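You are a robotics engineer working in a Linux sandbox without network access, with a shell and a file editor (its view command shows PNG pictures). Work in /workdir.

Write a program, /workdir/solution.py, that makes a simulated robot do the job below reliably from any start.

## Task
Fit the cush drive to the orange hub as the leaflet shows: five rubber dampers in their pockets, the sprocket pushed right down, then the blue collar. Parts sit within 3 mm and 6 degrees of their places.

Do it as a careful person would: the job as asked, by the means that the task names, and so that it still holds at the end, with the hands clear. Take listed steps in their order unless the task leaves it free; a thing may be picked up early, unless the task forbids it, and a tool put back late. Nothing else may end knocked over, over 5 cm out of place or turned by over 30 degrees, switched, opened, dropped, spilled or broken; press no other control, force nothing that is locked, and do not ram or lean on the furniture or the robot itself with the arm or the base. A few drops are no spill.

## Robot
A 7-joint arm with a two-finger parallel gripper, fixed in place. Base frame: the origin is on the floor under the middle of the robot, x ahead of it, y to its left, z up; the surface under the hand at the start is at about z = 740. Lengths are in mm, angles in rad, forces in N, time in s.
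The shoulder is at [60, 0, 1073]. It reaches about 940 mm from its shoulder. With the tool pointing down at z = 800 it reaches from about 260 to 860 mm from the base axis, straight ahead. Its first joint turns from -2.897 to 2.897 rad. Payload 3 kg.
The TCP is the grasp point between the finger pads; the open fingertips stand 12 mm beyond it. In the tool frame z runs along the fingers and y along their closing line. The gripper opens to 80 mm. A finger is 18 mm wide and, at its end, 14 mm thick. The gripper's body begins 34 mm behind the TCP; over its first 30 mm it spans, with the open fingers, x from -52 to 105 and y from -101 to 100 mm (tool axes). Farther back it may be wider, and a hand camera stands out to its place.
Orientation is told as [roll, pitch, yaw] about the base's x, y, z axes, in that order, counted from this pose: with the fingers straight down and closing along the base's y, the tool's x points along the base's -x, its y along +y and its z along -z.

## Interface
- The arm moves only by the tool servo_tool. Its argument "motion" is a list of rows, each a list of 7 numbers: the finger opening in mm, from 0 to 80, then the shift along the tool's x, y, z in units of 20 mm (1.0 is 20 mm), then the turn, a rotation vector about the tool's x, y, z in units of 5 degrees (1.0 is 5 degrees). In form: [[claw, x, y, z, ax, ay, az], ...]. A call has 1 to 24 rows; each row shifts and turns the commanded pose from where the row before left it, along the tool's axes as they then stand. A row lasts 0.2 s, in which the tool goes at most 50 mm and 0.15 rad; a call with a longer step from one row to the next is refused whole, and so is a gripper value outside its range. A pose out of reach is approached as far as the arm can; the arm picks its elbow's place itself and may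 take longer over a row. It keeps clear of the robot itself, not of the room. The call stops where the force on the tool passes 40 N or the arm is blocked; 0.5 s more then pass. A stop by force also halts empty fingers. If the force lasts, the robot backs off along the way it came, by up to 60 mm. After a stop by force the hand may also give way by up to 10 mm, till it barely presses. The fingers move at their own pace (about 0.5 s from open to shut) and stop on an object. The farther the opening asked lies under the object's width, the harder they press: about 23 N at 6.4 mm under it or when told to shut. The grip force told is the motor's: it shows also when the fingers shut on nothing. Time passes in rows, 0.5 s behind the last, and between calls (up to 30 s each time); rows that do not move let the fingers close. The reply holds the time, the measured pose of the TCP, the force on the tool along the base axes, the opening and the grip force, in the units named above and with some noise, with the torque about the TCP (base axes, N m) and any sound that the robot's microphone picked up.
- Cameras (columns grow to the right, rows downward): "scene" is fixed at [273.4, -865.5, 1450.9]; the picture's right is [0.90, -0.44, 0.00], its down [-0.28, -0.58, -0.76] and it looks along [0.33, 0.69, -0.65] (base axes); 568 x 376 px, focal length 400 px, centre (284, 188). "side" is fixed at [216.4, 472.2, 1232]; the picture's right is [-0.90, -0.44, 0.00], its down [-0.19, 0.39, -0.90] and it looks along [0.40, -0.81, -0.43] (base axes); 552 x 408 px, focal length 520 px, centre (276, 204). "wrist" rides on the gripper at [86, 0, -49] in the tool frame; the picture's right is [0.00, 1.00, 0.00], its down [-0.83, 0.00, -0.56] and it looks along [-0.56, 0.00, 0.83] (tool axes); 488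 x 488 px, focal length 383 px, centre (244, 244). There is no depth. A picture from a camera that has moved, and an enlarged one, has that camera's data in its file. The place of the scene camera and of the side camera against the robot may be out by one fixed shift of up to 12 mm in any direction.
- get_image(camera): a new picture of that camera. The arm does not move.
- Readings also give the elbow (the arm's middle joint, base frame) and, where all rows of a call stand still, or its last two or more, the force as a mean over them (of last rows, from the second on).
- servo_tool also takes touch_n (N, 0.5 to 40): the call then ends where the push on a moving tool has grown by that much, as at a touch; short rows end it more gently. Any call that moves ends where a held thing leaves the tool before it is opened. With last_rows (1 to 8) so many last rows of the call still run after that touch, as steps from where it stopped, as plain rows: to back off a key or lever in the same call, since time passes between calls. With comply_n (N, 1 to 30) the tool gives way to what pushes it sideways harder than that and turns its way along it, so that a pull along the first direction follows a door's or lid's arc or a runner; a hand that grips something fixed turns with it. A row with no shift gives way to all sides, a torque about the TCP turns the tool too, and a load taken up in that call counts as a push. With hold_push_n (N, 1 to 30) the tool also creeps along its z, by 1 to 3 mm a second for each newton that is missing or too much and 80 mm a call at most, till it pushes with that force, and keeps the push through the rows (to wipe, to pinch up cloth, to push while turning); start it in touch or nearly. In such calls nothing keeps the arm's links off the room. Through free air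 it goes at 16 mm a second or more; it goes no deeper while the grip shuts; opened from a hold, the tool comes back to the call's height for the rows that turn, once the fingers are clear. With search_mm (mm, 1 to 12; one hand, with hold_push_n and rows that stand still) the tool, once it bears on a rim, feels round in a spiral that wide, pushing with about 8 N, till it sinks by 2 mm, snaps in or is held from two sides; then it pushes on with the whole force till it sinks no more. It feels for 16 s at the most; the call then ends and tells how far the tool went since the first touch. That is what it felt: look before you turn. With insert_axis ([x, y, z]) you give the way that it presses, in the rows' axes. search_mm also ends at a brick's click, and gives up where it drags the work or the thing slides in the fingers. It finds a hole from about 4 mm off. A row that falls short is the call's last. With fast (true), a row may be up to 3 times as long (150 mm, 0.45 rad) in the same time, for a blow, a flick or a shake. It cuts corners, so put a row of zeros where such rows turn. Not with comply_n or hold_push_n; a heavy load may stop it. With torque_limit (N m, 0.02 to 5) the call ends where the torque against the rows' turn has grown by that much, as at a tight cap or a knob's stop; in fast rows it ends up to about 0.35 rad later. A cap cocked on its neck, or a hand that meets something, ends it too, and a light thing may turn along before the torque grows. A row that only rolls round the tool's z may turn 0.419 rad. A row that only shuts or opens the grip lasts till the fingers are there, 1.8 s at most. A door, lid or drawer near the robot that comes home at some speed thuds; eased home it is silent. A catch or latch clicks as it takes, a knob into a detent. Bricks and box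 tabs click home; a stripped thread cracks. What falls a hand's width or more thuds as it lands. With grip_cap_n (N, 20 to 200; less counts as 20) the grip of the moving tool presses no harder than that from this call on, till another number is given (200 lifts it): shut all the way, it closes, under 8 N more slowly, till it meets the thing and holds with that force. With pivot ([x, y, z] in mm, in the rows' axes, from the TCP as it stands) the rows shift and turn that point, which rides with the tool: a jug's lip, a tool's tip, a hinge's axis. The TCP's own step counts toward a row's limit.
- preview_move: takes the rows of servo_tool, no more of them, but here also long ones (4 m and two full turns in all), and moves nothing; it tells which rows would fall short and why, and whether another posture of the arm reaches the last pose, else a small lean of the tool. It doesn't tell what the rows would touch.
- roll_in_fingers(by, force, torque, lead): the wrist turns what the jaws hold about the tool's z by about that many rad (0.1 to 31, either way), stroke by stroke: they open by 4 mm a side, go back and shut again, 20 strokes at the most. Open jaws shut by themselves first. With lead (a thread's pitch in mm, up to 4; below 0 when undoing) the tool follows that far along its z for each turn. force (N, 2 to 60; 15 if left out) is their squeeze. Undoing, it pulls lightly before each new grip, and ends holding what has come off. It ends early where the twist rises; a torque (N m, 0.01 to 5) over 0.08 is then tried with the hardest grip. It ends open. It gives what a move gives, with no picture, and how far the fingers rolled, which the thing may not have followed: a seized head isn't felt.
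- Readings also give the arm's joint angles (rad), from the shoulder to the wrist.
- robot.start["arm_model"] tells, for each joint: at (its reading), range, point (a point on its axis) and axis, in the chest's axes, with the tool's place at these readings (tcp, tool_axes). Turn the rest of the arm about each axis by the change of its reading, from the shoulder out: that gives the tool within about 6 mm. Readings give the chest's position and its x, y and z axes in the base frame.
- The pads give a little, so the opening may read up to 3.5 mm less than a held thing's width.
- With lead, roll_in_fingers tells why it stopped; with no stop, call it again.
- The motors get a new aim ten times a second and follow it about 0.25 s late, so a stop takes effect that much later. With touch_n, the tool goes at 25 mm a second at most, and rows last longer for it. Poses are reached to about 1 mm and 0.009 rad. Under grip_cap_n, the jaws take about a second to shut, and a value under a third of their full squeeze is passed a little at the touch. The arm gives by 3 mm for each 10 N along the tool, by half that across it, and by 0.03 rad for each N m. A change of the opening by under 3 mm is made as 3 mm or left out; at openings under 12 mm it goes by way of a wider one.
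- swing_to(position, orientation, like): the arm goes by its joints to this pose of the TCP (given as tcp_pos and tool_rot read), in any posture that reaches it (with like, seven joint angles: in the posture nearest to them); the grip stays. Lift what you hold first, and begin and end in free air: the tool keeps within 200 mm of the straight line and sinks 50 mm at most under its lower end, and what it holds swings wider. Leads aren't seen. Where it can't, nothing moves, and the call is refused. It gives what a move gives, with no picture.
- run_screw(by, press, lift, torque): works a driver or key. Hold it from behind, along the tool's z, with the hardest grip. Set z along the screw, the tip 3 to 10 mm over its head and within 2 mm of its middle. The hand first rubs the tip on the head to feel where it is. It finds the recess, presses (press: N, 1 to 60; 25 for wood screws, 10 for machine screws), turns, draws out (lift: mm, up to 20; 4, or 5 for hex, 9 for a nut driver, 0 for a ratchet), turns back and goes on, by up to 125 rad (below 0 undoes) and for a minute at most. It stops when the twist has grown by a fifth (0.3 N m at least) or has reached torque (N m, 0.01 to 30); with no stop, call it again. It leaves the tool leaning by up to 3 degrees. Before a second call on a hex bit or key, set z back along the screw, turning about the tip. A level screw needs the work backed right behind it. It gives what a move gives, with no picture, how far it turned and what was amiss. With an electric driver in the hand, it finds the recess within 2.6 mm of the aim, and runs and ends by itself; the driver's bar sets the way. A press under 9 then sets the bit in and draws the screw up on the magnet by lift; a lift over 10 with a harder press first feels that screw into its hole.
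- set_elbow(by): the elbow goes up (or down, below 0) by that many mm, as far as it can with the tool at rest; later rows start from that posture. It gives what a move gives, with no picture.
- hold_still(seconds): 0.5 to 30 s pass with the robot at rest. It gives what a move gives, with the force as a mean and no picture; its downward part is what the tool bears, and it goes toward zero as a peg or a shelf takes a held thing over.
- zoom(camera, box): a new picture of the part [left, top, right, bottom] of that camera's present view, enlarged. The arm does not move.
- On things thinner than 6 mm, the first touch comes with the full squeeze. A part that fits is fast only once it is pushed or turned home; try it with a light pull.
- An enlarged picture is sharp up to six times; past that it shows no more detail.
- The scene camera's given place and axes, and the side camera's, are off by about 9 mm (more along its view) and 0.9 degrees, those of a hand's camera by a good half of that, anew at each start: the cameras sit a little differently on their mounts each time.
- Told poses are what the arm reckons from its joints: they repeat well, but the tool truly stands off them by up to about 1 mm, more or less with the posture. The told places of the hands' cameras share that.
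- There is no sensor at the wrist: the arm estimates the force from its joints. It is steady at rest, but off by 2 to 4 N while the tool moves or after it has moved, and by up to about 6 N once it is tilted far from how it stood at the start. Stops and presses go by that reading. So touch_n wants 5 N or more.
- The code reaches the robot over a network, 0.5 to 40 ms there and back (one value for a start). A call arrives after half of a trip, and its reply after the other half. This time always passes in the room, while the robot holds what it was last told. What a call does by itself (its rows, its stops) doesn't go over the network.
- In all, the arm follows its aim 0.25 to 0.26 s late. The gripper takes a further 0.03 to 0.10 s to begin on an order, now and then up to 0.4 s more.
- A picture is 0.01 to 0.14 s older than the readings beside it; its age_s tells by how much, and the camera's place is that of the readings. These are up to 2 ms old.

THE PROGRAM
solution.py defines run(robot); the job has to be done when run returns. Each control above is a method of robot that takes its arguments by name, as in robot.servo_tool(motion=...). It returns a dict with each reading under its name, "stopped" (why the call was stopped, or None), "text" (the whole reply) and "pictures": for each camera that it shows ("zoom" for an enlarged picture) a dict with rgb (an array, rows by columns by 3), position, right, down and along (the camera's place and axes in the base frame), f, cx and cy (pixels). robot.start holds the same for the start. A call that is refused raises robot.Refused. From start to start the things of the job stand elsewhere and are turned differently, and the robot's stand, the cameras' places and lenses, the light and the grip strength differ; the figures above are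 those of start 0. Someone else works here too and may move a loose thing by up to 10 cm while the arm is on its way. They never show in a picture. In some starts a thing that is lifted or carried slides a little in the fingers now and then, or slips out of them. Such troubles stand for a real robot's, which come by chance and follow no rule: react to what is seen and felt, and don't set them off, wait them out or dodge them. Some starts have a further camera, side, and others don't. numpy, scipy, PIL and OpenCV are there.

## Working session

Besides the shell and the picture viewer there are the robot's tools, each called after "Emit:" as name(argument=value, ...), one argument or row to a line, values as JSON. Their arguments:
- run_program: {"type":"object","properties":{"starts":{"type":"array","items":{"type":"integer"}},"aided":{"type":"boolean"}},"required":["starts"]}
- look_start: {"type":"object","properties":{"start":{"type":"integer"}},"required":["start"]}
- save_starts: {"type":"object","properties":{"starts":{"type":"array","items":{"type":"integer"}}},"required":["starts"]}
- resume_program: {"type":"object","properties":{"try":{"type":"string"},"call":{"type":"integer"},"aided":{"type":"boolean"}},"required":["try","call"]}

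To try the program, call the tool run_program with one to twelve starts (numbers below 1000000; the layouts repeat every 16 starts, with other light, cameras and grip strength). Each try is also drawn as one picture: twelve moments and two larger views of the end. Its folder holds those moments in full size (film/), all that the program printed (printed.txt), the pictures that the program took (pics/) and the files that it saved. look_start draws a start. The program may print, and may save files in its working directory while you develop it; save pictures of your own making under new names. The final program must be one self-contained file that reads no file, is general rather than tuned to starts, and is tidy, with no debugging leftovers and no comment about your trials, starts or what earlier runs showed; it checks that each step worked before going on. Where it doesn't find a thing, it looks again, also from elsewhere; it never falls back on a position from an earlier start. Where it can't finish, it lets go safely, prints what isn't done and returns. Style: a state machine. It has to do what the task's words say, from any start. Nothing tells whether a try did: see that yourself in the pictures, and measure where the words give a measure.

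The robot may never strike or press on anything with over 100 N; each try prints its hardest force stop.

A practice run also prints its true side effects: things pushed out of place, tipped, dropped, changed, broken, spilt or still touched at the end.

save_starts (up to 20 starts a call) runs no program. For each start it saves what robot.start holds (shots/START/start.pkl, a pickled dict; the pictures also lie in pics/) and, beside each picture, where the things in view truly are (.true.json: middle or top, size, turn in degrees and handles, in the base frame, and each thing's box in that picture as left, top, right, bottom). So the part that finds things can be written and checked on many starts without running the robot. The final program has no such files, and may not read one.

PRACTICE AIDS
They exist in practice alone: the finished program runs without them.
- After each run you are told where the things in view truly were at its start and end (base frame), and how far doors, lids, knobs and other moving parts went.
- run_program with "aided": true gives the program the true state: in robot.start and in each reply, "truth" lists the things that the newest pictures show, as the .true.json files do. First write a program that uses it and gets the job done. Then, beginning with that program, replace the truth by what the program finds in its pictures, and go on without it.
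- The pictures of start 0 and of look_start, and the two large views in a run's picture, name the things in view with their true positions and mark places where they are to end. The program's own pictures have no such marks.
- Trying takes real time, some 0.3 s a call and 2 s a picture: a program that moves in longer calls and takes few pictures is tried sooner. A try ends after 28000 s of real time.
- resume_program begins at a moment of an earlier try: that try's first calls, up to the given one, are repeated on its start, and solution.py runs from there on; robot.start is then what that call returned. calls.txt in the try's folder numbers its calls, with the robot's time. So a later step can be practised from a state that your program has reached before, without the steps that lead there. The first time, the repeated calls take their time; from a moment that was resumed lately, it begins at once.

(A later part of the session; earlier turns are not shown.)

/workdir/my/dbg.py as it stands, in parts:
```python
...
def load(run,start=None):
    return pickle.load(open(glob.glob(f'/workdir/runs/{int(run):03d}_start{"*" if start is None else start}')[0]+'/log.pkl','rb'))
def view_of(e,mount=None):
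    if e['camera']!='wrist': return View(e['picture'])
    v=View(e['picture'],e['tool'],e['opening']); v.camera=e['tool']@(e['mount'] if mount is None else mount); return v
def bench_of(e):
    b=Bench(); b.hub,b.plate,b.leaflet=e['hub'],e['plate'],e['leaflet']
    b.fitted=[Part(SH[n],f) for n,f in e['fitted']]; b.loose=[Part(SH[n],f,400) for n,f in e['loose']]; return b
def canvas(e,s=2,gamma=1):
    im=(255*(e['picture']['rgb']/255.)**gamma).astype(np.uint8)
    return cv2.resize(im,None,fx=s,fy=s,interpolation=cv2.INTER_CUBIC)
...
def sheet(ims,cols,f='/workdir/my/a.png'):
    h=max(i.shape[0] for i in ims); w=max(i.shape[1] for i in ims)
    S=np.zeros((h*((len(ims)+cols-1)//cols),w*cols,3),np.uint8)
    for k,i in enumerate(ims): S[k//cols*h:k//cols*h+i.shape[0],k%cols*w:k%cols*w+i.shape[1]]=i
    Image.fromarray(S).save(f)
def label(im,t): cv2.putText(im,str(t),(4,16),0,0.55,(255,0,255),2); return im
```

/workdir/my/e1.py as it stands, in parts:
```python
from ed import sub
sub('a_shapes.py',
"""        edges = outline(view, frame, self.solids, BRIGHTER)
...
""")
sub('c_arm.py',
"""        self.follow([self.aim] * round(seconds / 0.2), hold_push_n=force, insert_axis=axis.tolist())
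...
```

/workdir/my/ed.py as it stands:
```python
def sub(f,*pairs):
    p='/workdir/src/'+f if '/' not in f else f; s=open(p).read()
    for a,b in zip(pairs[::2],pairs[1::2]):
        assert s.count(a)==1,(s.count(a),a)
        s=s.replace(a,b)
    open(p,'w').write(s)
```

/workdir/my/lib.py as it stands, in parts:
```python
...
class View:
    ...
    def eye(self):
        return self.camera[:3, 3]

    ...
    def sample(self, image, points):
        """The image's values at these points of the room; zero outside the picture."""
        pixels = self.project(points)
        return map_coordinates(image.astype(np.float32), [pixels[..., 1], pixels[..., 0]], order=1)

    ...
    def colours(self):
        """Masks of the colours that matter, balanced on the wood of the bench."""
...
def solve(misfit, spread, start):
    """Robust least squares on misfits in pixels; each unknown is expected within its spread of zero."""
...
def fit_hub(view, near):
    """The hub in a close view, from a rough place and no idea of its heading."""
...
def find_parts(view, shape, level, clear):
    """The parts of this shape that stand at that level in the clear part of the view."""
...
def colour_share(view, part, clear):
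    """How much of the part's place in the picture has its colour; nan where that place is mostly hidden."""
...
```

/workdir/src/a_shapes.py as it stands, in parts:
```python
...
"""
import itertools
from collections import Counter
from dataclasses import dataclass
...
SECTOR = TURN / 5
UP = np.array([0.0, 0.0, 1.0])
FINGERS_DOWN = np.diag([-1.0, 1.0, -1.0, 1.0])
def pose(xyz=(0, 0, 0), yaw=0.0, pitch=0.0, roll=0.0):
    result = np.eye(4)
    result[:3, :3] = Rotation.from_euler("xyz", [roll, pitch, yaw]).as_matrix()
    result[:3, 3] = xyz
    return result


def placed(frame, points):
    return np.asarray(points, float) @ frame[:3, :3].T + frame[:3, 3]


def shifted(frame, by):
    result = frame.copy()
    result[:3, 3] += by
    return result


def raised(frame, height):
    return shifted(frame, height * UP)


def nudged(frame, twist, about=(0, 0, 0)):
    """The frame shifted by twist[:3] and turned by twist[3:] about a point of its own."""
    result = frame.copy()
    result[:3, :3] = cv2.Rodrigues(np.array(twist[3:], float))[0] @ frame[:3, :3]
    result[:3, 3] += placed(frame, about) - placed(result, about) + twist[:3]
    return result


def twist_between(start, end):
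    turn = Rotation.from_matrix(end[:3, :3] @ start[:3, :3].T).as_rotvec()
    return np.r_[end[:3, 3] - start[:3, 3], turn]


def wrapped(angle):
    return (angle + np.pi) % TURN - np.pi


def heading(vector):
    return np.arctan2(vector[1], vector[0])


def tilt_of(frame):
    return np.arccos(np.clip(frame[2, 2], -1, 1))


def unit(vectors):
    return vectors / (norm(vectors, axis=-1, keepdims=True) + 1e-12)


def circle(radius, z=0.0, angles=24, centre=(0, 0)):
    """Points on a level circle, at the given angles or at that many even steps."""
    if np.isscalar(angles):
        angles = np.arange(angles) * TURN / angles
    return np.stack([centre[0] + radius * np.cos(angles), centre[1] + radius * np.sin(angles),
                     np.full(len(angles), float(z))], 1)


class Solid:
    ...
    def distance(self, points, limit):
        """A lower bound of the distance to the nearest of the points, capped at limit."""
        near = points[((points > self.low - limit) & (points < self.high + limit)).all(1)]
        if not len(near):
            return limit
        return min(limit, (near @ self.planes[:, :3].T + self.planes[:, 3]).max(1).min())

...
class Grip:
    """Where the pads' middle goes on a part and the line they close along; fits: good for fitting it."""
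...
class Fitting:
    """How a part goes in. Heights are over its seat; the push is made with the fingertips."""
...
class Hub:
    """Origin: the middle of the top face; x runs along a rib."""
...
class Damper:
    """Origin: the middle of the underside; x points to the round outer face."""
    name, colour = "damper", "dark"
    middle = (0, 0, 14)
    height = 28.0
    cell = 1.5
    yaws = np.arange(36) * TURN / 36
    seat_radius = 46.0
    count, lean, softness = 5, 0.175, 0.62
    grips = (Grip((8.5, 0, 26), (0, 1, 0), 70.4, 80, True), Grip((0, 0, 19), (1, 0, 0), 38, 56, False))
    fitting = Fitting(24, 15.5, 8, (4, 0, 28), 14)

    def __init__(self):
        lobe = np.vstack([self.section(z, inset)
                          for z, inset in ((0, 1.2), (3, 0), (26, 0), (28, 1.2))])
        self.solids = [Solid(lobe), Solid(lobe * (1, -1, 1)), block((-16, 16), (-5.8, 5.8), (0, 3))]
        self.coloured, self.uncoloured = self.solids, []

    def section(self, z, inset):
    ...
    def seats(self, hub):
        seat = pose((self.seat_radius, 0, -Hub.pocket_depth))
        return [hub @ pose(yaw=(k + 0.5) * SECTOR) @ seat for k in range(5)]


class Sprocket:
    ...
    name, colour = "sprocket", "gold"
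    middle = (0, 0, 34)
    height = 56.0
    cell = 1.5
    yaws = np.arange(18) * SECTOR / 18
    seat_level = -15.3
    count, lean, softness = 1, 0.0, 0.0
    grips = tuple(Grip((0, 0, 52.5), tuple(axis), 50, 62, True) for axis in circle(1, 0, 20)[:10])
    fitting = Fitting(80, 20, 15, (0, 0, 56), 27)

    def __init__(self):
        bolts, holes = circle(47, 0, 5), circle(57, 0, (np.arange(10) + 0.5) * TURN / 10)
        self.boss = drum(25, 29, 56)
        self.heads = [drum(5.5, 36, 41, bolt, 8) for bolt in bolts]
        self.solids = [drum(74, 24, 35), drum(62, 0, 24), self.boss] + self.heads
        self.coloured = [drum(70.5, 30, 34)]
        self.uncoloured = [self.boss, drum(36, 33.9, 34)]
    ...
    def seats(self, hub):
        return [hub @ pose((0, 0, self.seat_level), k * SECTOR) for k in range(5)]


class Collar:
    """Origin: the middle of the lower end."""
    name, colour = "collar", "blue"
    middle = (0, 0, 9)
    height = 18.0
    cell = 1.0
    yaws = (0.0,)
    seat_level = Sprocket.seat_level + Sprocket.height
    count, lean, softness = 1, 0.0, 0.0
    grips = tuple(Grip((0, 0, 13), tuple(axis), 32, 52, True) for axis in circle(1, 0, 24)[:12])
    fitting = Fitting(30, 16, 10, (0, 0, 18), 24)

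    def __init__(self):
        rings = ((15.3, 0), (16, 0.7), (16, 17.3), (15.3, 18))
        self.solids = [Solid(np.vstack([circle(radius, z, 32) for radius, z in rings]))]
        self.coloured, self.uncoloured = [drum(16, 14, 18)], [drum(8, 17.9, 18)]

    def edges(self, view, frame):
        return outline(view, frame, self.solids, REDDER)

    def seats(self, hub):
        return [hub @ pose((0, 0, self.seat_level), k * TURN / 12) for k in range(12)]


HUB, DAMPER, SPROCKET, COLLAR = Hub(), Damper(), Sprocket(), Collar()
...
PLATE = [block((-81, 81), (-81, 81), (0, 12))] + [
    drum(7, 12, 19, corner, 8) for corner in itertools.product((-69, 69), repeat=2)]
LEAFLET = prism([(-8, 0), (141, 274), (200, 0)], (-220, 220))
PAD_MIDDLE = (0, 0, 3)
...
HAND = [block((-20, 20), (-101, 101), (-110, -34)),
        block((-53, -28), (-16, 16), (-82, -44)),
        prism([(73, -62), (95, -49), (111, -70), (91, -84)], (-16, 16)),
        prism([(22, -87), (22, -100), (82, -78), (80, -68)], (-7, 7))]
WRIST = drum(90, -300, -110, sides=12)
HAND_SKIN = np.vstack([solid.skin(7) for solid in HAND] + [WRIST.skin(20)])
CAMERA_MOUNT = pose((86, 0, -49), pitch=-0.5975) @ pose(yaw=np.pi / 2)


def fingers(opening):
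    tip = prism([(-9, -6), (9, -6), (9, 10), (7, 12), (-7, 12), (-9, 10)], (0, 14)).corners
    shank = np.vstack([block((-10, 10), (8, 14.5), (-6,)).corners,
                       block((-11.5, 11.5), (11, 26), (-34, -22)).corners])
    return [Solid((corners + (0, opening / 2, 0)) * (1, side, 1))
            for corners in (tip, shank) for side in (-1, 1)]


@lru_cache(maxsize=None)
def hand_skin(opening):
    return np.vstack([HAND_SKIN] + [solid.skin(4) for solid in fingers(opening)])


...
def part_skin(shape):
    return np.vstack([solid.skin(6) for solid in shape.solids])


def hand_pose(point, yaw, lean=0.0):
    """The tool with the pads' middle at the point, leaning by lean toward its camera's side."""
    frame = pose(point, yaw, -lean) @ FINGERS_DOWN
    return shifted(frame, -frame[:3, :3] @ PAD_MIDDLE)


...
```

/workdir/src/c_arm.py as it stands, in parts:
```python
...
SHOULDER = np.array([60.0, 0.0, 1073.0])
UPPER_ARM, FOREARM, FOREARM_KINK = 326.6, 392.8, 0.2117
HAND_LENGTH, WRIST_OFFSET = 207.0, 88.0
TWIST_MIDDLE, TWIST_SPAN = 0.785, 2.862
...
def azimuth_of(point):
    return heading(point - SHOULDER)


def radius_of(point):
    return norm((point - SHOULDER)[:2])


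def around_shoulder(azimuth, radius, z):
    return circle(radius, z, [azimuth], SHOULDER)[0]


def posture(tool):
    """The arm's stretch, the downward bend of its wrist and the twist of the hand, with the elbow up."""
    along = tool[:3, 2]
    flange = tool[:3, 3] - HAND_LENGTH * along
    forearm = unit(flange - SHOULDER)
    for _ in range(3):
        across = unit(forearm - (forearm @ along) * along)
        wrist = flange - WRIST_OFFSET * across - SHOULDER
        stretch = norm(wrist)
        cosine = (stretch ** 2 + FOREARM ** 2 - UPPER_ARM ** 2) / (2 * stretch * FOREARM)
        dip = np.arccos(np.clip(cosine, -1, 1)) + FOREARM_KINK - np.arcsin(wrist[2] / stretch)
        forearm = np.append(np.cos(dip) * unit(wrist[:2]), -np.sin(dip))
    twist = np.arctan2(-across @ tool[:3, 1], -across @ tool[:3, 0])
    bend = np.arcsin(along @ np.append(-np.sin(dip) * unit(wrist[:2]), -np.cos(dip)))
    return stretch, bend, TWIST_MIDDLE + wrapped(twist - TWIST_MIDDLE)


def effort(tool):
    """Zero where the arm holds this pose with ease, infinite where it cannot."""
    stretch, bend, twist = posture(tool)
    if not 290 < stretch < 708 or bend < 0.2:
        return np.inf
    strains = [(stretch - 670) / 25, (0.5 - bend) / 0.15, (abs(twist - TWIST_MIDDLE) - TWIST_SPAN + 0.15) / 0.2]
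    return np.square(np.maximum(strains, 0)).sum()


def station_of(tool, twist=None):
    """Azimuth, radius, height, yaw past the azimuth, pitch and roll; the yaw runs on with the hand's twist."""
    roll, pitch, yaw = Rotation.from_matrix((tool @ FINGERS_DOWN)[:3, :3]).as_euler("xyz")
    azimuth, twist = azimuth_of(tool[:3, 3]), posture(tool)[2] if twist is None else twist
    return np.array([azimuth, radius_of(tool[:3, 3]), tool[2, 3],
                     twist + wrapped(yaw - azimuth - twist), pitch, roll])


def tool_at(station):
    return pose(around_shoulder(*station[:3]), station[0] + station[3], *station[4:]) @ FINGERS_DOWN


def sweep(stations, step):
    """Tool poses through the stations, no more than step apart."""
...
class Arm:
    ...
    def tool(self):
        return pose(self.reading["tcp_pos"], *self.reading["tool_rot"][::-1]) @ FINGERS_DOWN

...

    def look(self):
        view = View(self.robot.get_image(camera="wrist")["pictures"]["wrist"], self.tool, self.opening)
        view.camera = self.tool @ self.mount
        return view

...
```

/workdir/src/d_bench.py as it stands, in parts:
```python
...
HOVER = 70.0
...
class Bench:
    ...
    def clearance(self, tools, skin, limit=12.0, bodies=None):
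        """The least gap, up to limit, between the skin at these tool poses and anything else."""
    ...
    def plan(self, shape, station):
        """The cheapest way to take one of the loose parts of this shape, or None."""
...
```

```bash
cd /workdir; cat > my/t_cal.py <<'E'
from dbg import *
def cal(views,fits,z=None,play=0.25,ang=0):
    first = pose(fits[0].frame[:3, 3], heading(fits[0].frame[:3, 0]))
    if z: first[2,3]=z
    matches = []
    for fit in fits:
        ribs = np.round(wrapped(heading(fit.frame[:3, 0]) - heading(first[:3, 0])) / SECTOR)
        matches.append((placed(pose(yaw=ribs * SECTOR), fit.matches[0]), *fit.matches[1:]))
    def unpack(values):
        return nudged(first, np.r_[values[:3], 0, 0, values[3]]), nudged(CAMERA_MOUNT, values[4:10])
    def misfit(values):
        hub, mount = unpack(values); errors = []
        for view, match, pl in zip(views, matches, values[10:].reshape(-1, 6)):
            view.camera = nudged(view.tool,pl) @ mount
            errors.append(view.misfit(hub, match))
        return np.concatenate(errors)
    spread = np.r_[20,20,0.01 if z else 20, 0.1, [5] * 3, [0.012] * 3, ([play] * 3+[ang+1e-6]*3) * len(views)]
    values = solve(misfit, spread, solve(misfit, spread, np.zeros(len(spread))))
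    return *unpack(values), np.median(abs(misfit(values))), values[10:].reshape(-1,6)
for d in sorted(glob.glob('/workdir/runs/01[12]*/log.pkl')):
    L=pickle.load(open(d,'rb')); es=[e for e in L if e['state']=='calibrate']
    vs=[view_of(e,CAMERA_MOUNT) for e in es]; fs=[fit_hub(v,e['hub'][:3,3]) for v,e in zip(vs,es)]
    print(d.split('/')[-2],[round(e['picture'].get('age_s',-1),2) for e in es], es[0]['picture']['f'])
    for z in (None,824):
        h,m,err,pl=cal(vs,fs,z); print('   ',h[:3,3],'%.2f'%np.degrees(heading(h[:3,0])),twist_between(CAMERA_MOUNT,m)*[1,1,1,1e3,1e3,1e3],'%.2f'%err,abs(pl[:,:3]).max(1))
    if 'start8' in d or 'start2' in d: print(pl[:,:3]); print([station_of(v.tool).round(2) for v in vs])
E
cd my; python3 t_cal.py
```

```text
011_start1 [0.03, 0.05, 0.04, 0.02, 0.03] 383.2
    [589.95 150.02 823.69] -0.01 [ 0.2   4.67 -3.18  2.5   0.64  3.44] 0.11 [0.19 0.27 0.11 0.17 0.2 ]
    [589.96 150.   824.  ] -0.05 [ 0.21  4.74 -3.49  2.46  0.71  4.04] 0.11 [0.16 0.26 0.13 0.17 0.2 ]
011_start2 [0.14, 0.13, 0.12, 0.13, 0.12] 383.2
    [559.48 416.73 823.09] 44.87 [-1.81 -0.03 -0.79  2.37 -4.37 -6.23] 0.12 [0.37 0.23 0.51 0.3  0.34]
    [559.54 416.68 824.  ] 44.77 [-1.75  0.16 -1.71  2.22 -4.16 -4.48] 0.12 [0.35 0.22 0.55 0.34 0.34]
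[[ 0.35 -0.35  0.06]
 [ 0.1   0.21 -0.22]
 [-0.55  0.04 -0.45]
 [ 0.16  0.09  0.34]
 [-0.06  0.    0.34]]
[array([  0.69, 598.33, 970.7 ,  -0.  ,  -0.  ,   0.  ]), array([  0.7 , 583.68, 987.1 ,  -1.31,   0.2 ,   0.  ]), array([   0.78,  628.06, 1017.1 ,    0.21,    0.35,    0.  ]), array([  0.59, 687.08, 953.6 ,   1.6 ,  -0.16,  -0.  ]), array([  0.62, 669.37, 985.4 ,   2.97,   0.15,  -0.  ])]
011_start3 [0.09, 0.09, 0.08, 0.1, 0.09] 383.2
    [ 590.37 -199.46  824.29] -0.15 [ 7.85 -0.17 -3.86 -9.1   4.18  0.04] 0.09 [0.3  0.13 0.21 0.17 0.19]
    [ 590.37 -199.44  824.  ] -0.12 [ 7.83 -0.24 -3.57 -9.07  4.12 -0.51] 0.09 [0.27 0.13 0.22 0.16 0.21]
011_start4 [0.04, 0.05, 0.02, 0.04, 0.02] 383.2
    [ 590.06 -200.26  824.82] 71.80 [ 0.7   2.72 -7.81  2.19 -5.29 -3.59] 0.09 [0.13 0.08 0.26 0.15 0.09]
    [ 590.07 -200.19  824.  ] 71.89 [ 0.65  2.54 -6.98  2.31 -5.46 -5.15] 0.09 [0.19 0.05 0.25 0.18 0.09]
012_start10 [0.04, 0.02, 0.04, 0.03, 0.04] 383.2
    [249.87 590.21 823.63] 18.03 [-2.8  -1.09  7.62  3.88  5.51  2.61] 0.12 [0.16 0.07 0.09 0.04 0.05]
    [249.9 590.2 824. ] 17.99 [-2.78 -1.02  7.25  3.82  5.59  3.31] 0.12 [0.17 0.09 0.13 0.02 0.07]
012_start11 [0.03, 0.03, 0.04, 0.03, 0.04] 383.2
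    [629.45 346.51 824.31] 44.95 [-0.15 -3.69 -0.6  -0.36  2.96  3.78] 0.14 [0.15 0.08 0.1  0.2  0.16]
    [629.43 346.53 824.  ] 44.98 [-0.17 -3.75 -0.29 -0.3   2.89  3.18] 0.15 [0.14 0.07 0.07 0.23 0.18]
012_start12 [0.03, 0.02, 0.03, 0.02, 0.03] 383.2
    [640.53  99.5  823.62] -0.17 [10.33  1.75 -1.07  5.82 -1.46  0.35] 0.14 [0.11 0.07 0.18 0.14 0.13]
    [640.54  99.48 824.  ] -0.22 [10.35  1.84 -1.46  5.76 -1.35  1.11] 0.14 [0.1  0.11 0.21 0.13 0.1 ]
012_start5 [0.04, 0.02, 0.02, 0.02, 0.04] 383.2
    [522.46 381.25 824.26] 44.95 [ 0.1  -0.26  1.93 -9.99  6.65 -3.76] 0.12 [0.09 0.16 0.14 0.1  0.13]
    [522.45 381.26 824.  ] 44.98 [ 0.09 -0.31  2.19 -9.95  6.59 -4.25] 0.12 [0.09 0.18 0.11 0.11 0.14]
012_start6 [0.02, 0.04, 0.03, 0.03, 0.02] 383.2
    [ 589.49 -100.21  824.74] -0.02 [ 7.24  0.27 -4.83 -1.75  4.17 12.83] 0.09 [0.12 0.22 0.13 0.12 0.18]
    [ 589.49 -100.16  824.  ] 0.06 [ 7.19  0.09 -4.08 -1.66  4.02 11.35] 0.09 [0.14 0.28 0.16 0.15 0.24]
012_start7 [0.03, 0.03, 0.02, 0.03, 0.04] 383.2
    [ 590.43 -150.29  824.4 ] 0.01 [-5.1  -4.5   9.58  4.41 -1.38  5.62] 0.10 [0.23 0.13 0.07 0.21 0.11]
    [ 590.44 -150.25  824.  ] 0.05 [-5.13 -4.58  9.99  4.48 -1.47  4.87] 0.10 [0.19 0.12 0.06 0.23 0.14]
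012_start8 [0.14, 0.14, 0.13, 0.12, 0.13] 383.2
    [665.04 382.41 828.95] 44.83 [ 0.14  0.93 -0.37 -1.47 -7.92  6.21] 0.11 [1.   0.41 0.47 0.15 0.12]
    [664.74 382.73 824.  ] 45.37 [-0.16 -0.12  4.65 -0.67 -9.03 -3.35] 0.12 [1.01 0.76 0.96 0.34 0.57]
[[-0.32 -1.01 -0.75]
 [ 0.76 -0.18  0.17]
 [-0.21  0.96  0.38]
 [ 0.02 -0.34 -0.18]
 [-0.26  0.57 -0.01]]
[array([  0.56, 664.99, 975.  ,  -0.  ,   0.  ,   0.  ]), array([  0.57, 648.92, 990.9 ,  -1.31,   0.2 ,  -0.  ]), array([   0.64,  693.42, 1022.5 ,    0.22,    0.35,    0.01]), array([  0.47, 751.7 , 958.6 ,   1.6 ,  -0.17,   0.  ]), array([  0.5 , 734.46, 990.1 ,   2.96,   0.15,  -0.  ])]
012_start9 [0.02, 0.05, 0.05, 0.04, 0.02] 383.2
    [593.97 311.34 823.91] 45.02 [-6.95 -3.61  9.2  -3.1  -2.76  0.99] 0.11 [0.15 0.18 0.21 0.15 0.06]
    [593.98 311.33 824.  ] 45.01 [-6.94 -3.59  9.11 -3.12 -2.74  1.17] 0.11 [0.15 0.19 0.2  0.15 0.07]
```

```bash
cd /workdir; cat > my/t1.py <<'E'
from dbg import *
ims=[]
for s,k in ((10,1),(11,-8),(12,-11),(12,-5)):
    L=load(12,s); L=[e for e in L if e['camera']=='wrist']; e=L[0 if s==10 else k]
    ims.append(label(canvas(e,1.6),s))
sheet(ims,2)
E
cd my; python3 t1.py
```

```text
(no output)
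```

View /workdir/my/a.png

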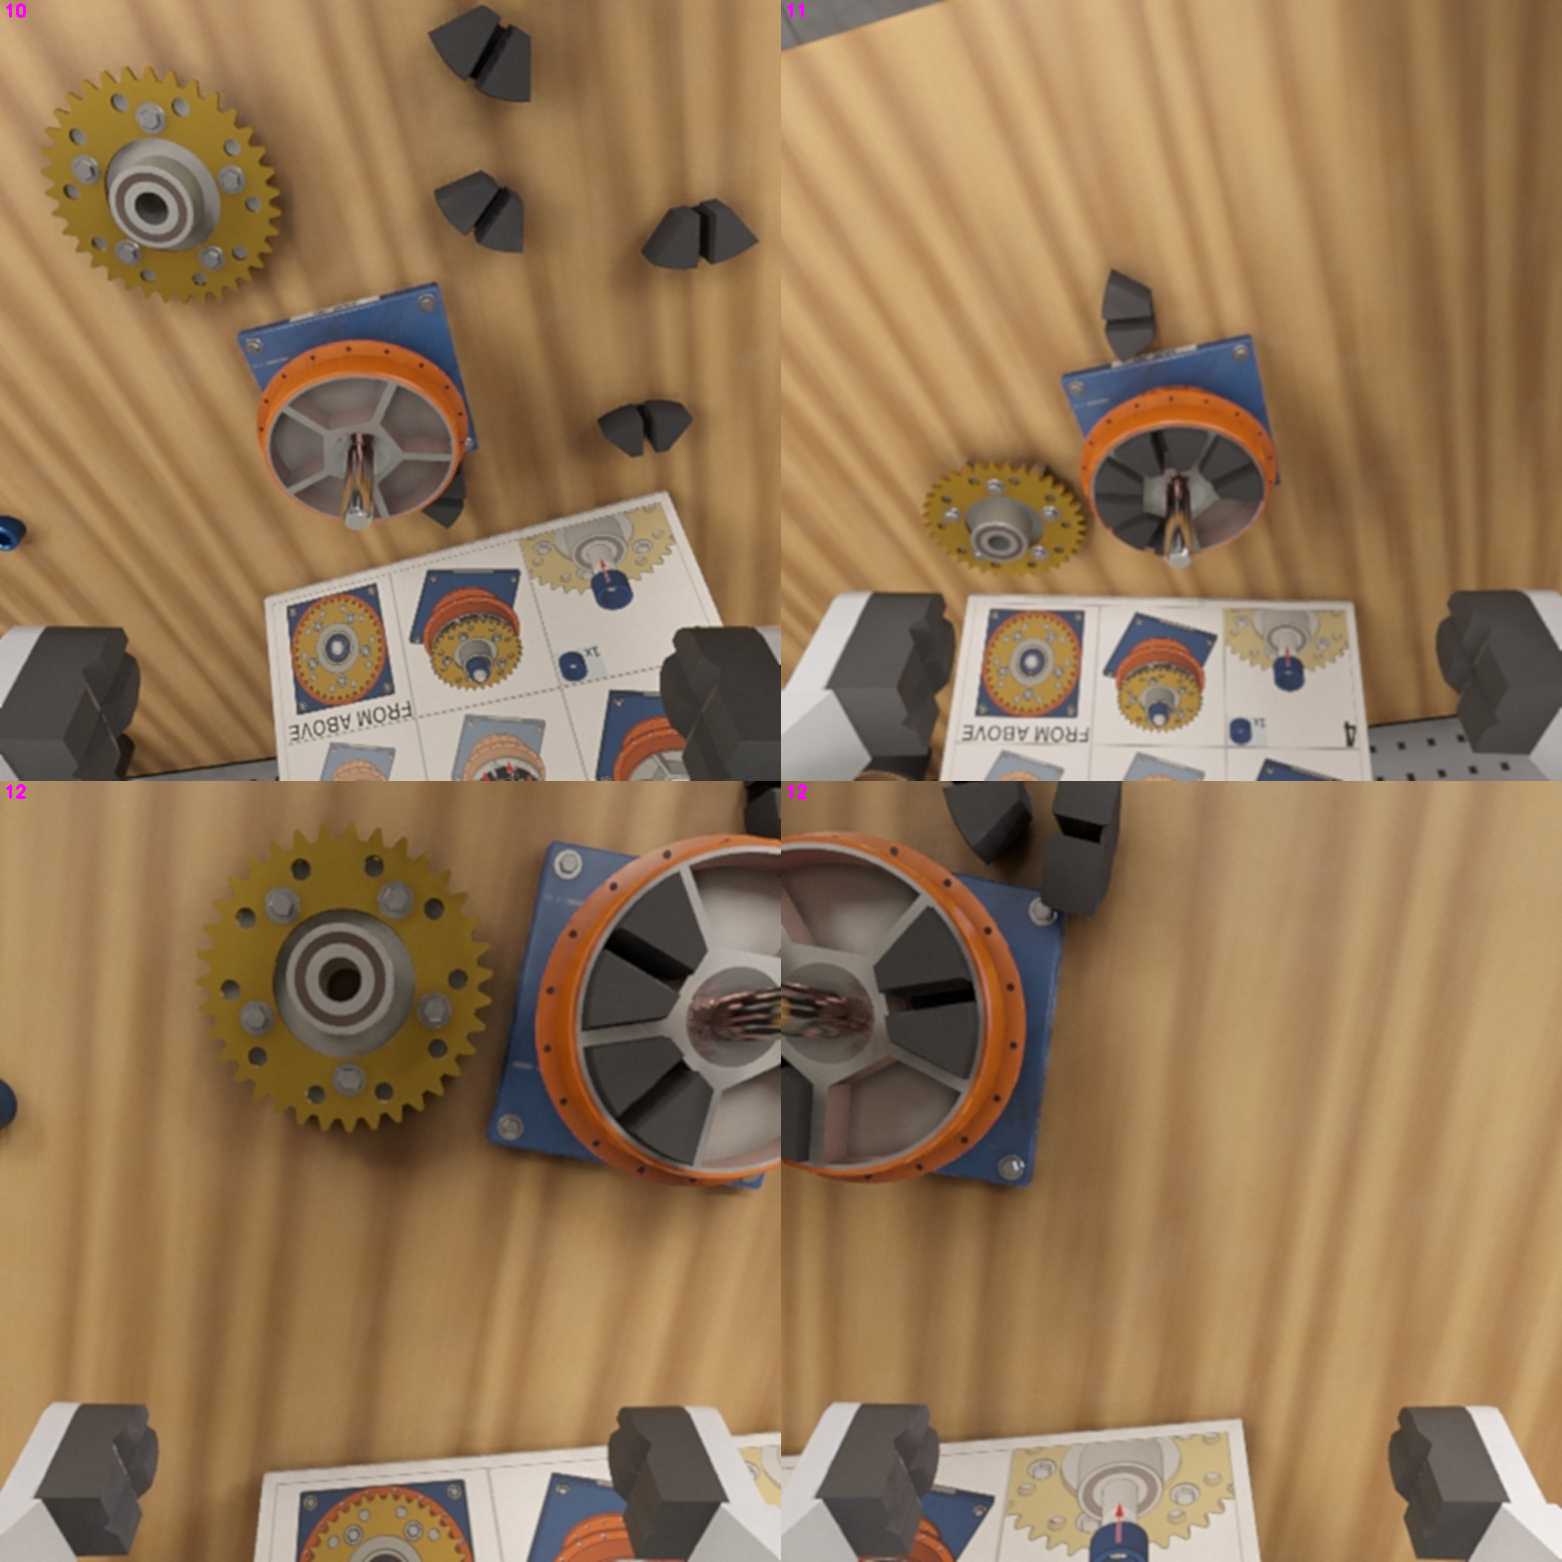

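```bash
cd /workdir; python3 - <<'E'
import pickle
r=pickle.load(open('shots/0/start.pkl','rb'))
m=r['arm_model']
print(m if not isinstance(m,dict) else '\n'.join(f'{k}: {v}' for k,v in m.items()))
E
cat > my/t1.py <<'E'
from dbg import *
L=load(12,10); e=L[-1]; b=bench_of(e)
st=station_of(e['tool']); p=b.plan(DAMPER,st)
h=p.tool@pose((0,0,-HOVER)); print(station_of(h),posture(h),effort(h),b.clearance([h],hand_skin(80)))
for up in range(0,200,20):
    t=raised(h,up); print(up,effort(t),b.clearance([t],hand_skin(80)),b.clearance([t],hand_skin(80),bodies=[(b.leaflet,LEAFLET)]))
print(b.leaflet[:3,3],b.hub[:3,3])
L=load(12,11); e=L[-1]; b=bench_of(e); part=[p for p in b.loose if p.shape is DAMPER][0]
g=DAMPER.grips[1]
for flip in (0,np.pi):
  for lean in range(-45,46,10):
    axis=part.frame[:3,:3]@g.axis; yaw=heading(axis)-np.pi/2+flip
    t=hand_pose(placed(part.frame,g.point),yaw,np.radians(lean))
    way = [t @ pose((0, 0, -back)) for back in (0, 20, 45, HOVER)] + [raised(t, up) for up in (20, 50)]
    print(flip,lean,np.array(posture(t)),b.clearance(way,hand_skin(56)).round(1) if hasattr(b.clearance(way,hand_skin(56)),'round') else b.clearance(way,hand_skin(56)),b.clearance(way,HAND_SKIN))
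E
cd my; python3 t1.py
```

```text
at: [0.12008, -0.50318, 0.02461, 2.41117, 0.01309, 1.23255, 0.13683]
range: [[-2.86234, 2.86234], [-1.72788, 1.72788], [-2.86234, 2.86234], [0.10472, 3.03687], [-2.86234, 2.86234], [-0.57596, 3.12414], [-3.64774, 2.07694]]
point: [[60.0, 0.0, 0.0], [60.0, 0.0, 0.0], [-91.3, -18.3, 276.8], [-19.8, -7.6, 316.6], [366.0, 46.9, 267.4], [366.0, 46.9, 267.4], [453.3, 59.0, 160.5]]
axis: [[0.0, 0.0, 1.0], [-0.1198, 0.9928, 0.0], [-0.4788, -0.0578, 0.876], [-0.1412, 0.9899, -0.0119], [0.9348, 0.1294, -0.3309], [-0.1369, 0.9906, 0.0004], [0.0009, 0.0005, -1.0]]
slides: [False, False, False, False, False, False, False]
tcp: [453.4, 59.0, 60.5]
tool_axes: [[-1.0, -0.0006, -0.0009], [-0.0006, 1.0, 0.0005], [0.0009, 0.0005, -1.0]]
[  1.36 740.82 828.48  -0.16   0.26   0.  ] (np.float64(709.0527835682824), np.float64(1.427215335953593), np.float64(-0.13840383297723602)) inf 12.0
0 inf 12.0 12.0
20 inf 12.0 12.0
40 inf 12.0 12.0
60 inf 12.0 12.0
80 inf 12.0 12.0
100 inf 12.0 12.0
120 inf 12.0 12.0
140 inf 12.0 12.0
160 inf 12.0 12.0
180 inf 12.0 12.0
[217.87 794.21 739.63] [249.87 590.21 823.63]
0 -45 [472.38  -0.39  -0.19] 6.7 6.657499540756106
0 -35 [494.77  -0.17  -0.56] 7.7 11.359460073690684
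0 -25 [418.78  -0.28   3.73] 7.9 12.0
0 -15 [433.05  -0.02   3.2 ] 1.9 1.882800848552165
0 -5 [458.02   0.25   3.35] -8.9 -8.930722981394139
0 5 [489.84   0.52   3.28] -11.7 -11.658203376295887
0 15 [525.9    0.78   3.25] -13.3 -13.302996821729153
0 25 [564.32   1.04   3.24] -22.3 -22.305329064634748
0 35 [603.61   1.28   3.23] -23.0 -22.998575544394157
0 45 [642.51   1.48   3.23] -23.0 -22.983940682230013
3.141592653589793 -45 [642.51   1.48   0.09] -23.0 -22.966572072676172
3.141592653589793 -35 [603.61   1.28   0.09] -17.0 -16.972023963523
3.141592653589793 -25 [564.32   1.04   0.1 ] -12.4 -12.400905079380209
3.141592653589793 -15 [525.9    0.78   0.11] -11.7 -11.737773941131309
3.141592653589793 -5 [489.84   0.52   0.14] -6.7 -6.723661343037151
3.141592653589793 5 [458.02   0.25   0.21] 1.6 1.5861455322937417
3.141592653589793 15 [433.05  -0.02   0.06] 8.2 11.258153403289754
3.141592653589793 25 [418.78  -0.28   0.59] 7.9 12.0
3.141592653589793 35 [494.77  -0.17   2.58] 7.2 7.162814345656898
3.141592653589793 45 [472.38  -0.39   2.95] -11.3 -11.34892209504278
```

```bash
cd /workdir; cp -r src my/src_v1; cat > my/e2.py <<'E'
from ed import sub
sub('a_shapes.py',
"import itertools\n","import heapq\nimport itertools\n",
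"""    grips = (Grip((8.5, 0, 26), (0, 1, 0), 70.4, 80, True), Grip((0, 0, 19), (1, 0, 0), 38, 56, False))
""","""    grips = (Grip((8.5, 0, 26), (0, 1, 0), 70.4, 80, True), Grip((8.5, 0, 16), (0, 1, 0), 70.4, 80, False),
             *(Grip((0, y, 19), (1, 0, 0), 38, 56, False) for y in (0, -9, 9)),
             *(Grip((5, y, 14), (0, 0, 1), 28, 46, False) for y in (0, -18, 18)))
    rests = (((0, 0, -1), 0), ((1, 0, 0), 1), ((-1, 0, 0), 1), ((0, 0, 1), 2),
             ((-0.588, 0.809, 0), 2), ((-0.588, -0.809, 0), 2))
""",
"""    fitting = Fitting(80, 20, 15, (0, 0, 56), 27)""","""    rests = (((0, 0, -1), 0),)
    fitting = Fitting(80, 20, 15, (0, 0, 56), 27)""",
"""    grips = tuple(Grip((0, 0, 13), tuple(axis), 32, 52, True) for axis in circle(1, 0, 24)[:12])
""","""    grips = tuple(Grip((0, 0, 12), tuple(axis), 32, 52, True) for axis in circle(1, 0, 24)[:12])
    rests = (((0, 0, -1), 0), ((0, 0, 1), 0), *((tuple(side), 1) for side in circle(1, 0, 24)))
""",
"""HAND_SKIN = np.vstack([solid.skin(7) for solid in HAND] + [WRIST.skin(20)])
""","""HAND_SKIN = np.vstack([solid.skin(7) for solid in HAND] + [WRIST.skin(20)])
HAND_CORNERS = np.vstack([solid.corners for solid in HAND + [WRIST]])
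""",
"""def fingers(opening):""","""@lru_cache(maxsize=None)
def fingers(opening):""",
"""def hand_pose(point, yaw, lean=0.0):
    \"\"\"The tool with the pads' middle at the point, leaning by lean toward its camera's side.\"\"\"
    frame = pose(point, yaw, -lean) @ FINGERS_DOWN
    return shifted(frame, -frame[:3, :3] @ PAD_MIDDLE)
""","""def hand_pose(point, yaw, lean=0.0, roll=0.0):
    \"\"\"The tool with the pads' middle at the point, leaning by lean toward its camera's side.\"\"\"
    frame = pose(point, yaw, roll=roll) @ pose(pitch=-lean) @ FINGERS_DOWN
    return shifted(frame, -frame[:3, :3] @ PAD_MIDDLE)


def fingertips(opening):
    return np.vstack([solid.corners for solid in fingers(opening)[:2]])
""",
"""    result = np.eye(4)
    result[:3, :3] = Rotation.from_euler("xyz", [roll, pitch, yaw]).as_matrix()
    result[:3, 3] = xyz
    return result
""","""    (cr, cp, cy), (sr, sp, sy) = np.cos([roll, pitch, yaw]), np.sin([roll, pitch, yaw])
    return np.array([[cy * cp, cy * sp * sr - sy * cr, cy * sp * cr + sy * sr, xyz[0]],
                     [sy * cp, sy * sp * sr + cy * cr, sy * sp * cr - cy * sr, xyz[1]],
                     [-sp, cp * sr, cp * cr, xyz[2]],
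                     [0, 0, 0, 1]])
""")
sub('c_arm.py',
"""    \"\"\"The arm's stretch, the downward bend of its wrist and the twist of the hand, with the elbow up.\"\"\"
    along = tool[:3, 2]
    flange = tool[:3, 3] - HAND_LENGTH * along
    forearm = unit(flange - SHOULDER)
    for _ in range(3):
        across = unit(forearm - (forearm @ along) * along)
        wrist = flange - WRIST_OFFSET * across - SHOULDER
        stretch = norm(wrist)
        cosine = (stretch ** 2 + FOREARM ** 2 - UPPER_ARM ** 2) / (2 * stretch * FOREARM)
        dip = np.arccos(np.clip(cosine, -1, 1)) + FOREARM_KINK - np.arcsin(wrist[2] / stretch)
        forearm = np.append(np.cos(dip) * unit(wrist[:2]), -np.sin(dip))
    twist = np.arctan2(-across @ tool[:3, 1], -across @ tool[:3, 0])
    bend = np.arcsin(along @ np.append(-np.sin(dip) * unit(wrist[:2]), -np.cos(dip)))
    return stretch, bend, TWIST_MIDDLE + wrapped(twist - TWIST_MIDDLE)
""","""    \"\"\"The arm's stretch, its wrist's downward bend and sideways swing, and the hand's twist, with the elbow up.\"\"\"
    along = tool[:3, 2]
    flange = tool[:3, 3] - HAND_LENGTH * along - SHOULDER
    across = outward = unit(np.cross(along, np.cross(UP, flange)))
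    for _ in range(3):
        wrist = flange - WRIST_OFFSET * across
        stretch = norm(wrist)
        cosine = (stretch ** 2 + FOREARM ** 2 - UPPER_ARM ** 2) / (2 * stretch * FOREARM)
        dip = np.arccos(np.clip(cosine, -1, 1)) + FOREARM_KINK - np.arcsin(wrist[2] / stretch)
        forearm = np.append(np.cos(dip) * unit(wrist[:2]), -np.sin(dip))
        bend = np.arcsin(forearm @ outward)
        sideways = forearm - (forearm @ along) * along - np.sin(bend) * outward
        across = unit(sideways + max(np.sin(bend), 0.3) * outward)
    twist = np.arctan2(-across @ tool[:3, 1], -across @ tool[:3, 0])
    return stretch, bend, np.arccos(min(1, across @ outward)), TWIST_MIDDLE + wrapped(twist - TWIST_MIDDLE)
""",
"""    stretch, bend, twist = posture(tool)
    if not 290 < stretch < 708 or bend < 0.2:
        return np.inf
    strains = [(stretch - 670) / 25, (0.5 - bend) / 0.15, (abs(twist - TWIST_MIDDLE) - TWIST_SPAN + 0.15) / 0.2]
""","""    stretch, bend, swing, twist = posture(tool)
    if not 290 < stretch < 708 or bend < -0.3 or (bend < 0.2 and swing > 0.7):
        return np.inf
    strains = [(stretch - 670) / 25, (0.5 - bend) / 0.15, (swing - 0.8) / 0.2,
               (abs(twist - TWIST_MIDDLE) - TWIST_SPAN + 0.15) / 0.2]
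""",
"posture(tool)[2] if twist is None","posture(tool)[3] if twist is None",
"""    def look(self):
        view""","""    def look(self):
        self.reading = self.robot.hold_still(seconds=0.5)
        view""")
E
cd my; python3 e2.py; cat > ../src/d_bench.py <<'E'


# --------------------------------------------------------------------- bench

ROUGH_BENCH_LEVEL = 740.0
HOVER = 70.0
GATE = Hub.axle_height + 14
LEANS = np.radians(np.arange(-50, 36, 5))
# Turns of the hand off a grip's line, about the upright and about the level: the part follows as it is squeezed.
SKEWS = ((0, 0), (0.25, 0), (-0.25, 0), (0, 0.2), (0, -0.2))


@dataclass
class Plan:
    """Take the part with the tool there; it then goes to a seat (direct), or aside for a better grip."""
    part: Part
    grip: Grip
    tool: np.ndarray
    way_out: np.ndarray
    hold: np.ndarray
    direct: bool

    def backed(self, distance):
        return shifted(self.tool, distance * self.way_out)


@dataclass
class Rest:
    """A way to put a held part down: which way is down for the tool, and the regrips still needed after it."""
    cost: float
    down: np.ndarray = None
    regrips: int = 0


def cheapest(ratings):
    """A rating yields costs that add up, and then returns its choice; gives the cheapest choice, or None."""
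    heap = [(0.0, k, rating) for k, rating in enumerate(ratings)]
    while heap:
        total, k, rating = heapq.heappop(heap)
        try:
            total += next(rating)
        except StopIteration as end:
            return end.value
        if total < np.inf:
            heapq.heappush(heap, (total, k, rating))
    return None


def required(condition):
    return 0.0 if condition else np.inf


def best_rest(shape, hold, opening):
    """The part may be let go a little askew, since it then tips onto the nearest face."""
    corners, best = placed(hold, part_skin(shape)), Rest(np.inf)
    for (face, regrips), askew in itertools.product(shape.rests, (0, 0.15, 0.3, 0.45)):
        down, cost = hold[:3, :3] @ face, 40 * regrips + 20 * askew
        if cost < best.cost and down[2] > 0:
            down = unit(down + np.tan(askew) * unit(UP - down[2] * down))
            lowest = (corners @ down).max()
            if (HAND_CORNERS @ down).max() < lowest - 6 and (fingertips(opening) @ down).max() < lowest + 4:
                best = Rest(cost, down, regrips)
    return best


class Bench:
    """What is known of the things on the bench, and the ways between them."""

    def __init__(self):
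        self.hub = self.plate = self.leaflet = None
        self.loose, self.fitted, self.surveys = [], [], []
        self.failed_grips = []

    @property
    def level(self):
        return ROUGH_BENCH_LEVEL if self.hub is None else self.hub[2, 3] - HUB.height

    def stands(self, part):
        return tilt_of(part.frame) < 0.08 and abs(part.frame[2, 3] - self.level) < 4

    def missing(self, shape):
        return shape.count - sum(part.shape is shape for part in self.fitted)

    def free_seats(self, shape):
        taken = [part.frame[:3, 3] for part in self.fitted if part.shape is shape]
        return [seat for seat in shape.seats(self.hub) if all(norm(seat[:3, 3] - spot) > 20 for spot in taken)]

    def fixed_bodies(self):
        fixtures = ((self.hub, HUB.body + [HUB.axle]), (self.plate, PLATE), (self.leaflet, [LEAFLET]))
        bodies = [(frame, solid) for frame, solids in fixtures if frame is not None for solid in solids]
        return bodies + bodies_of(self.fitted)

    def bodies(self):
        return self.fixed_bodies() + bodies_of(self.loose)

    def clearance(self, tools, skin, limit=12.0, bodies=None):
        """The least gap, up to limit, between the skin at these tool poses and anything else."""
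        points = np.vstack([placed(tool, skin) for tool in tools])
        low, high = points.min(0) - limit, points.max(0) + limit
        gap = min(limit, points[:, 2].min() - self.level)
        for frame, solid in self.bodies() if bodies is None else bodies:
            corners = placed(frame, solid.corners)
            if (corners.max(0) > low).all() and (corners.min(0) < high).all():
                gap = min(gap, solid.distance(placed(inv(frame), points), limit))
        return gap

    def note(self, view):
        """Brings the list of loose parts up to date with a picture, and gives those found in it."""
        fallen = [part for part in self.loose if not self.stands(part)]
        clear, before = view.clear(self.fixed_bodies() + bodies_of(fallen)), self.loose
        self.loose = [part for part in fallen if not colour_share(view, part, view.clear()) < 0.3]
        for shape in (shape for shape in (DAMPER, SPROCKET, COLLAR) if self.missing(shape)):
            found = [part for part in find_parts(view, shape, self.level, clear) if radius_of(part.middle) < 1000]
            for part in (part for part in before if part.shape is shape and part not in fallen):
                again = [other for other in found if norm(other.middle - part.middle) < 30]
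                if again and again[0].seen_from > 1.5 * part.seen_from and colour_share(view, part, clear) > 0.85:
                    found.remove(again[0])
                elif again or colour_share(view, part, clear) < 0.4:
                    continue
                self.loose.append(part)
            self.loose += found
        return [part for part in self.loose if part not in before]

    def route(self, start, target, skin, step):
        """Poses from the station start to the target: up, across as low as is clear, and down."""
        end = station_of(target)
        if effort(target) == np.inf or self.clearance([target], skin) < 0:
            return None
        for lift, tuck in sorted(itertools.product(range(0, 330, 30), (0, 60, 160)), key=sum):
            top, outmost = min(start[2], end[2]) + lift, max(start[1], end[1]) - tuck
            stations = [start, start.copy(), start.copy(), end.copy(), end.copy(), end]
            for station in stations[1:5]:
                station[2] = max(station[2], top)
            for station in stations[2:4]:
                station[1] = min(station[1], outmost)
            across = sweep(stations[1:5], 30)
            if all(effort(tool) < np.inf and self.clearance([tool], skin) >= 12 for tool in across):
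                return sweep(stations, step)
        return None

    def gate_over(self, seat):
        return self.hub[2, 3] + GATE - seat[2, 3]

    def rate_seat(self, shape, seat, hold, opening):
        """The hand must reach the seat, and have room to bring the part in far enough to let it go."""
        tool = seat @ inv(hold)
        cost = max(effort(raised(tool, 10)), effort(raised(tool, self.gate_over(seat))))
        yield cost
        way = [raised(tool, shape.fitting.release + up) for up in (-1, 30)]
        yield required(self.clearance(way, HAND_SKIN) > 4 and self.clearance(way, hand_skin(opening)) > 0)
        return cost, seat

    def best_seat(self, shape, hold, opening):
        ratings = (self.rate_seat(shape, seat, hold, opening) for seat in self.free_seats(shape))
        return cheapest(ratings) or (np.inf, None)

    def rate_grip(self, station, part, grip, axis, lean, skew):
        shape = part.shape
        yield ((lean - shape.lean) / 0.25) ** 2 + 30 * norm(skew) + 0.3 * (not grip.fits)
        point, yaw, roll = placed(part.frame, grip.point), heading(axis) - np.pi / 2, np.arcsin(axis[2])
        tool = hand_pose(point, yaw + skew[0], lean, roll + skew[1])
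        lift = max(0, self.level + 2.5 - placed(tool, fingertips(grip.opening))[:, 2].min())
        tool, hold = raised(tool, lift), inv(raised(hand_pose(point, yaw, lean, roll), lift)) @ part.frame
        yield effort(tool) + required(lift < 8)
        change = station_of(tool) - station
        yield 0.25 * abs(change[3]) + 0.3 * (abs(change[3]) > 0.1) + 0.002 * norm([change[0] * station[1], change[1]])
        yield 20 * sum(alike(tool, other, 15, 0.2) for other in self.failed_grips)
        seat_cost = np.inf
        if grip.fits and not any(skew) and (shape is not DAMPER or hold[0, 0] > 0.92):
            seat_cost = self.best_seat(shape, hold, grip.opening)[0]
        direct = seat_cost < 8
        yield seat_cost if direct else 8 + best_rest(shape, hold, grip.opening).cost
        ways_out = (unit(UP - tool[2, 1] * tool[:3, 1]), -tool[:3, 2])
        cost, plan = cheapest(self.rate_way(station, Plan(part, grip, tool, way_out, hold, direct))
                              for way_out in ways_out) or (np.inf, None)
        yield cost
        return plan

    def rate_way(self, station, plan):
        """The way down to a grip, and out again with the part, costs more the tighter it is."""
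        cost = effort(plan.backed(HOVER)) / 4
        yield cost + required(self.clearance([plan.tool], HAND_CORNERS) > 4)
        way = [plan.backed(back) for back in (0, 12, 25, 45, HOVER)]
        gap, wide = self.clearance(way, hand_skin(plan.grip.opening), 4.5), self.clearance(way, HAND_SKIN)
        others = self.fixed_bodies() + bodies_of(part for part in self.loose if part is not plan.part)
        rub = -self.clearance(way[2:], placed(plan.hold, part_skin(plan.part.shape)), 0, others)
        tightness = 0.5 * (4.5 - gap) + 0.25 * (12 - wide) + rub
        yield tightness + required(gap > 1.8 and wide > 4)
        yield required(self.route(station, way[-1], hand_skin(80), 40) is not None)
        return cost + tightness, plan

    def plan(self, shape, station):
        """The cheapest way to take one of the loose parts of this shape, or None."""
        lines = [(part, grip, side * part.frame[:3, :3] @ grip.axis)
                 for part in self.loose if part.shape is shape for grip in shape.grips for side in (1, -1)]
        return cheapest(self.rate_grip(station, part, grip, axis, lean, skew)
                        for part, grip, axis in lines if abs(axis[2]) < 0.7 for lean in LEANS for skew in SKEWS)

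    def rate_spot(self, station, shape, hold, opening, rest, spot, yaw):
        """A part goes down on the open bench, in easy reach and turned to suit the next grip."""
        room = min(solid.distance(placed(inv(frame), [spot + 10 * UP]), 170) for frame, solid in self.bodies())
        yield (170 - room) / 15 + abs(radius_of(spot) - 560) / 100 + norm(spot - tool_at(station)[:3, 3]) / 300
        yield required(max(view.sample(view.colours["wood"], spot + circle(75)).mean() for view in self.surveys) > 0.75)
        tool = pose(spot, azimuth_of(spot) + yaw, -np.arcsin(rest.down[0]), np.arctan2(-rest.down[1], rest.down[2]))
        tool = tool @ FINGERS_DOWN
        lowest = placed(tool, np.vstack([placed(hold, part_skin(shape)), fingertips(opening) - PAD_MIDDLE / 3]))[:, 2].min()
        tool = raised(tool, self.level - lowest)
        yield effort(tool)
        if rest.regrips:
            yield min(effort(hand_pose(spot, azimuth_of(spot) + yaw, lean)) for lean in (0,)) + abs(np.cos(yaw))
        elif shape is DAMPER:
            yield abs(wrapped(heading(-(tool @ hold)[:3, 0]) - azimuth_of(spot) + 0.25))
        way = [raised(tool, up) for up in (1, 30, 60)]
        yield required(self.clearance(way, HAND_SKIN) > 4 and self.clearance(way[1:], hand_skin(opening)) > 0.5)
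        skin = np.vstack([hand_skin(opening), placed(hold, part_skin(shape))])
        yield required(self.route(station, way[1], skin, 30) is not None)
        return tool

    def spot_aside(self, station, shape, hold, opening, rest):
        """The tool pose that puts the held part down in that rest, or None."""
        spots = [around_shoulder(azimuth_of(self.hub[:3, 3]) + turn, radius, self.level)
                 for turn in np.arange(-0.8, 0.81, 0.1) for radius in range(380, 731, 50)]
        return cheapest(self.rate_spot(station, shape, hold, opening, rest, spot, yaw)
                        for spot in spots for yaw in np.arange(-2.0, 3.6, 0.25))
E
```

```text
(no output)
```

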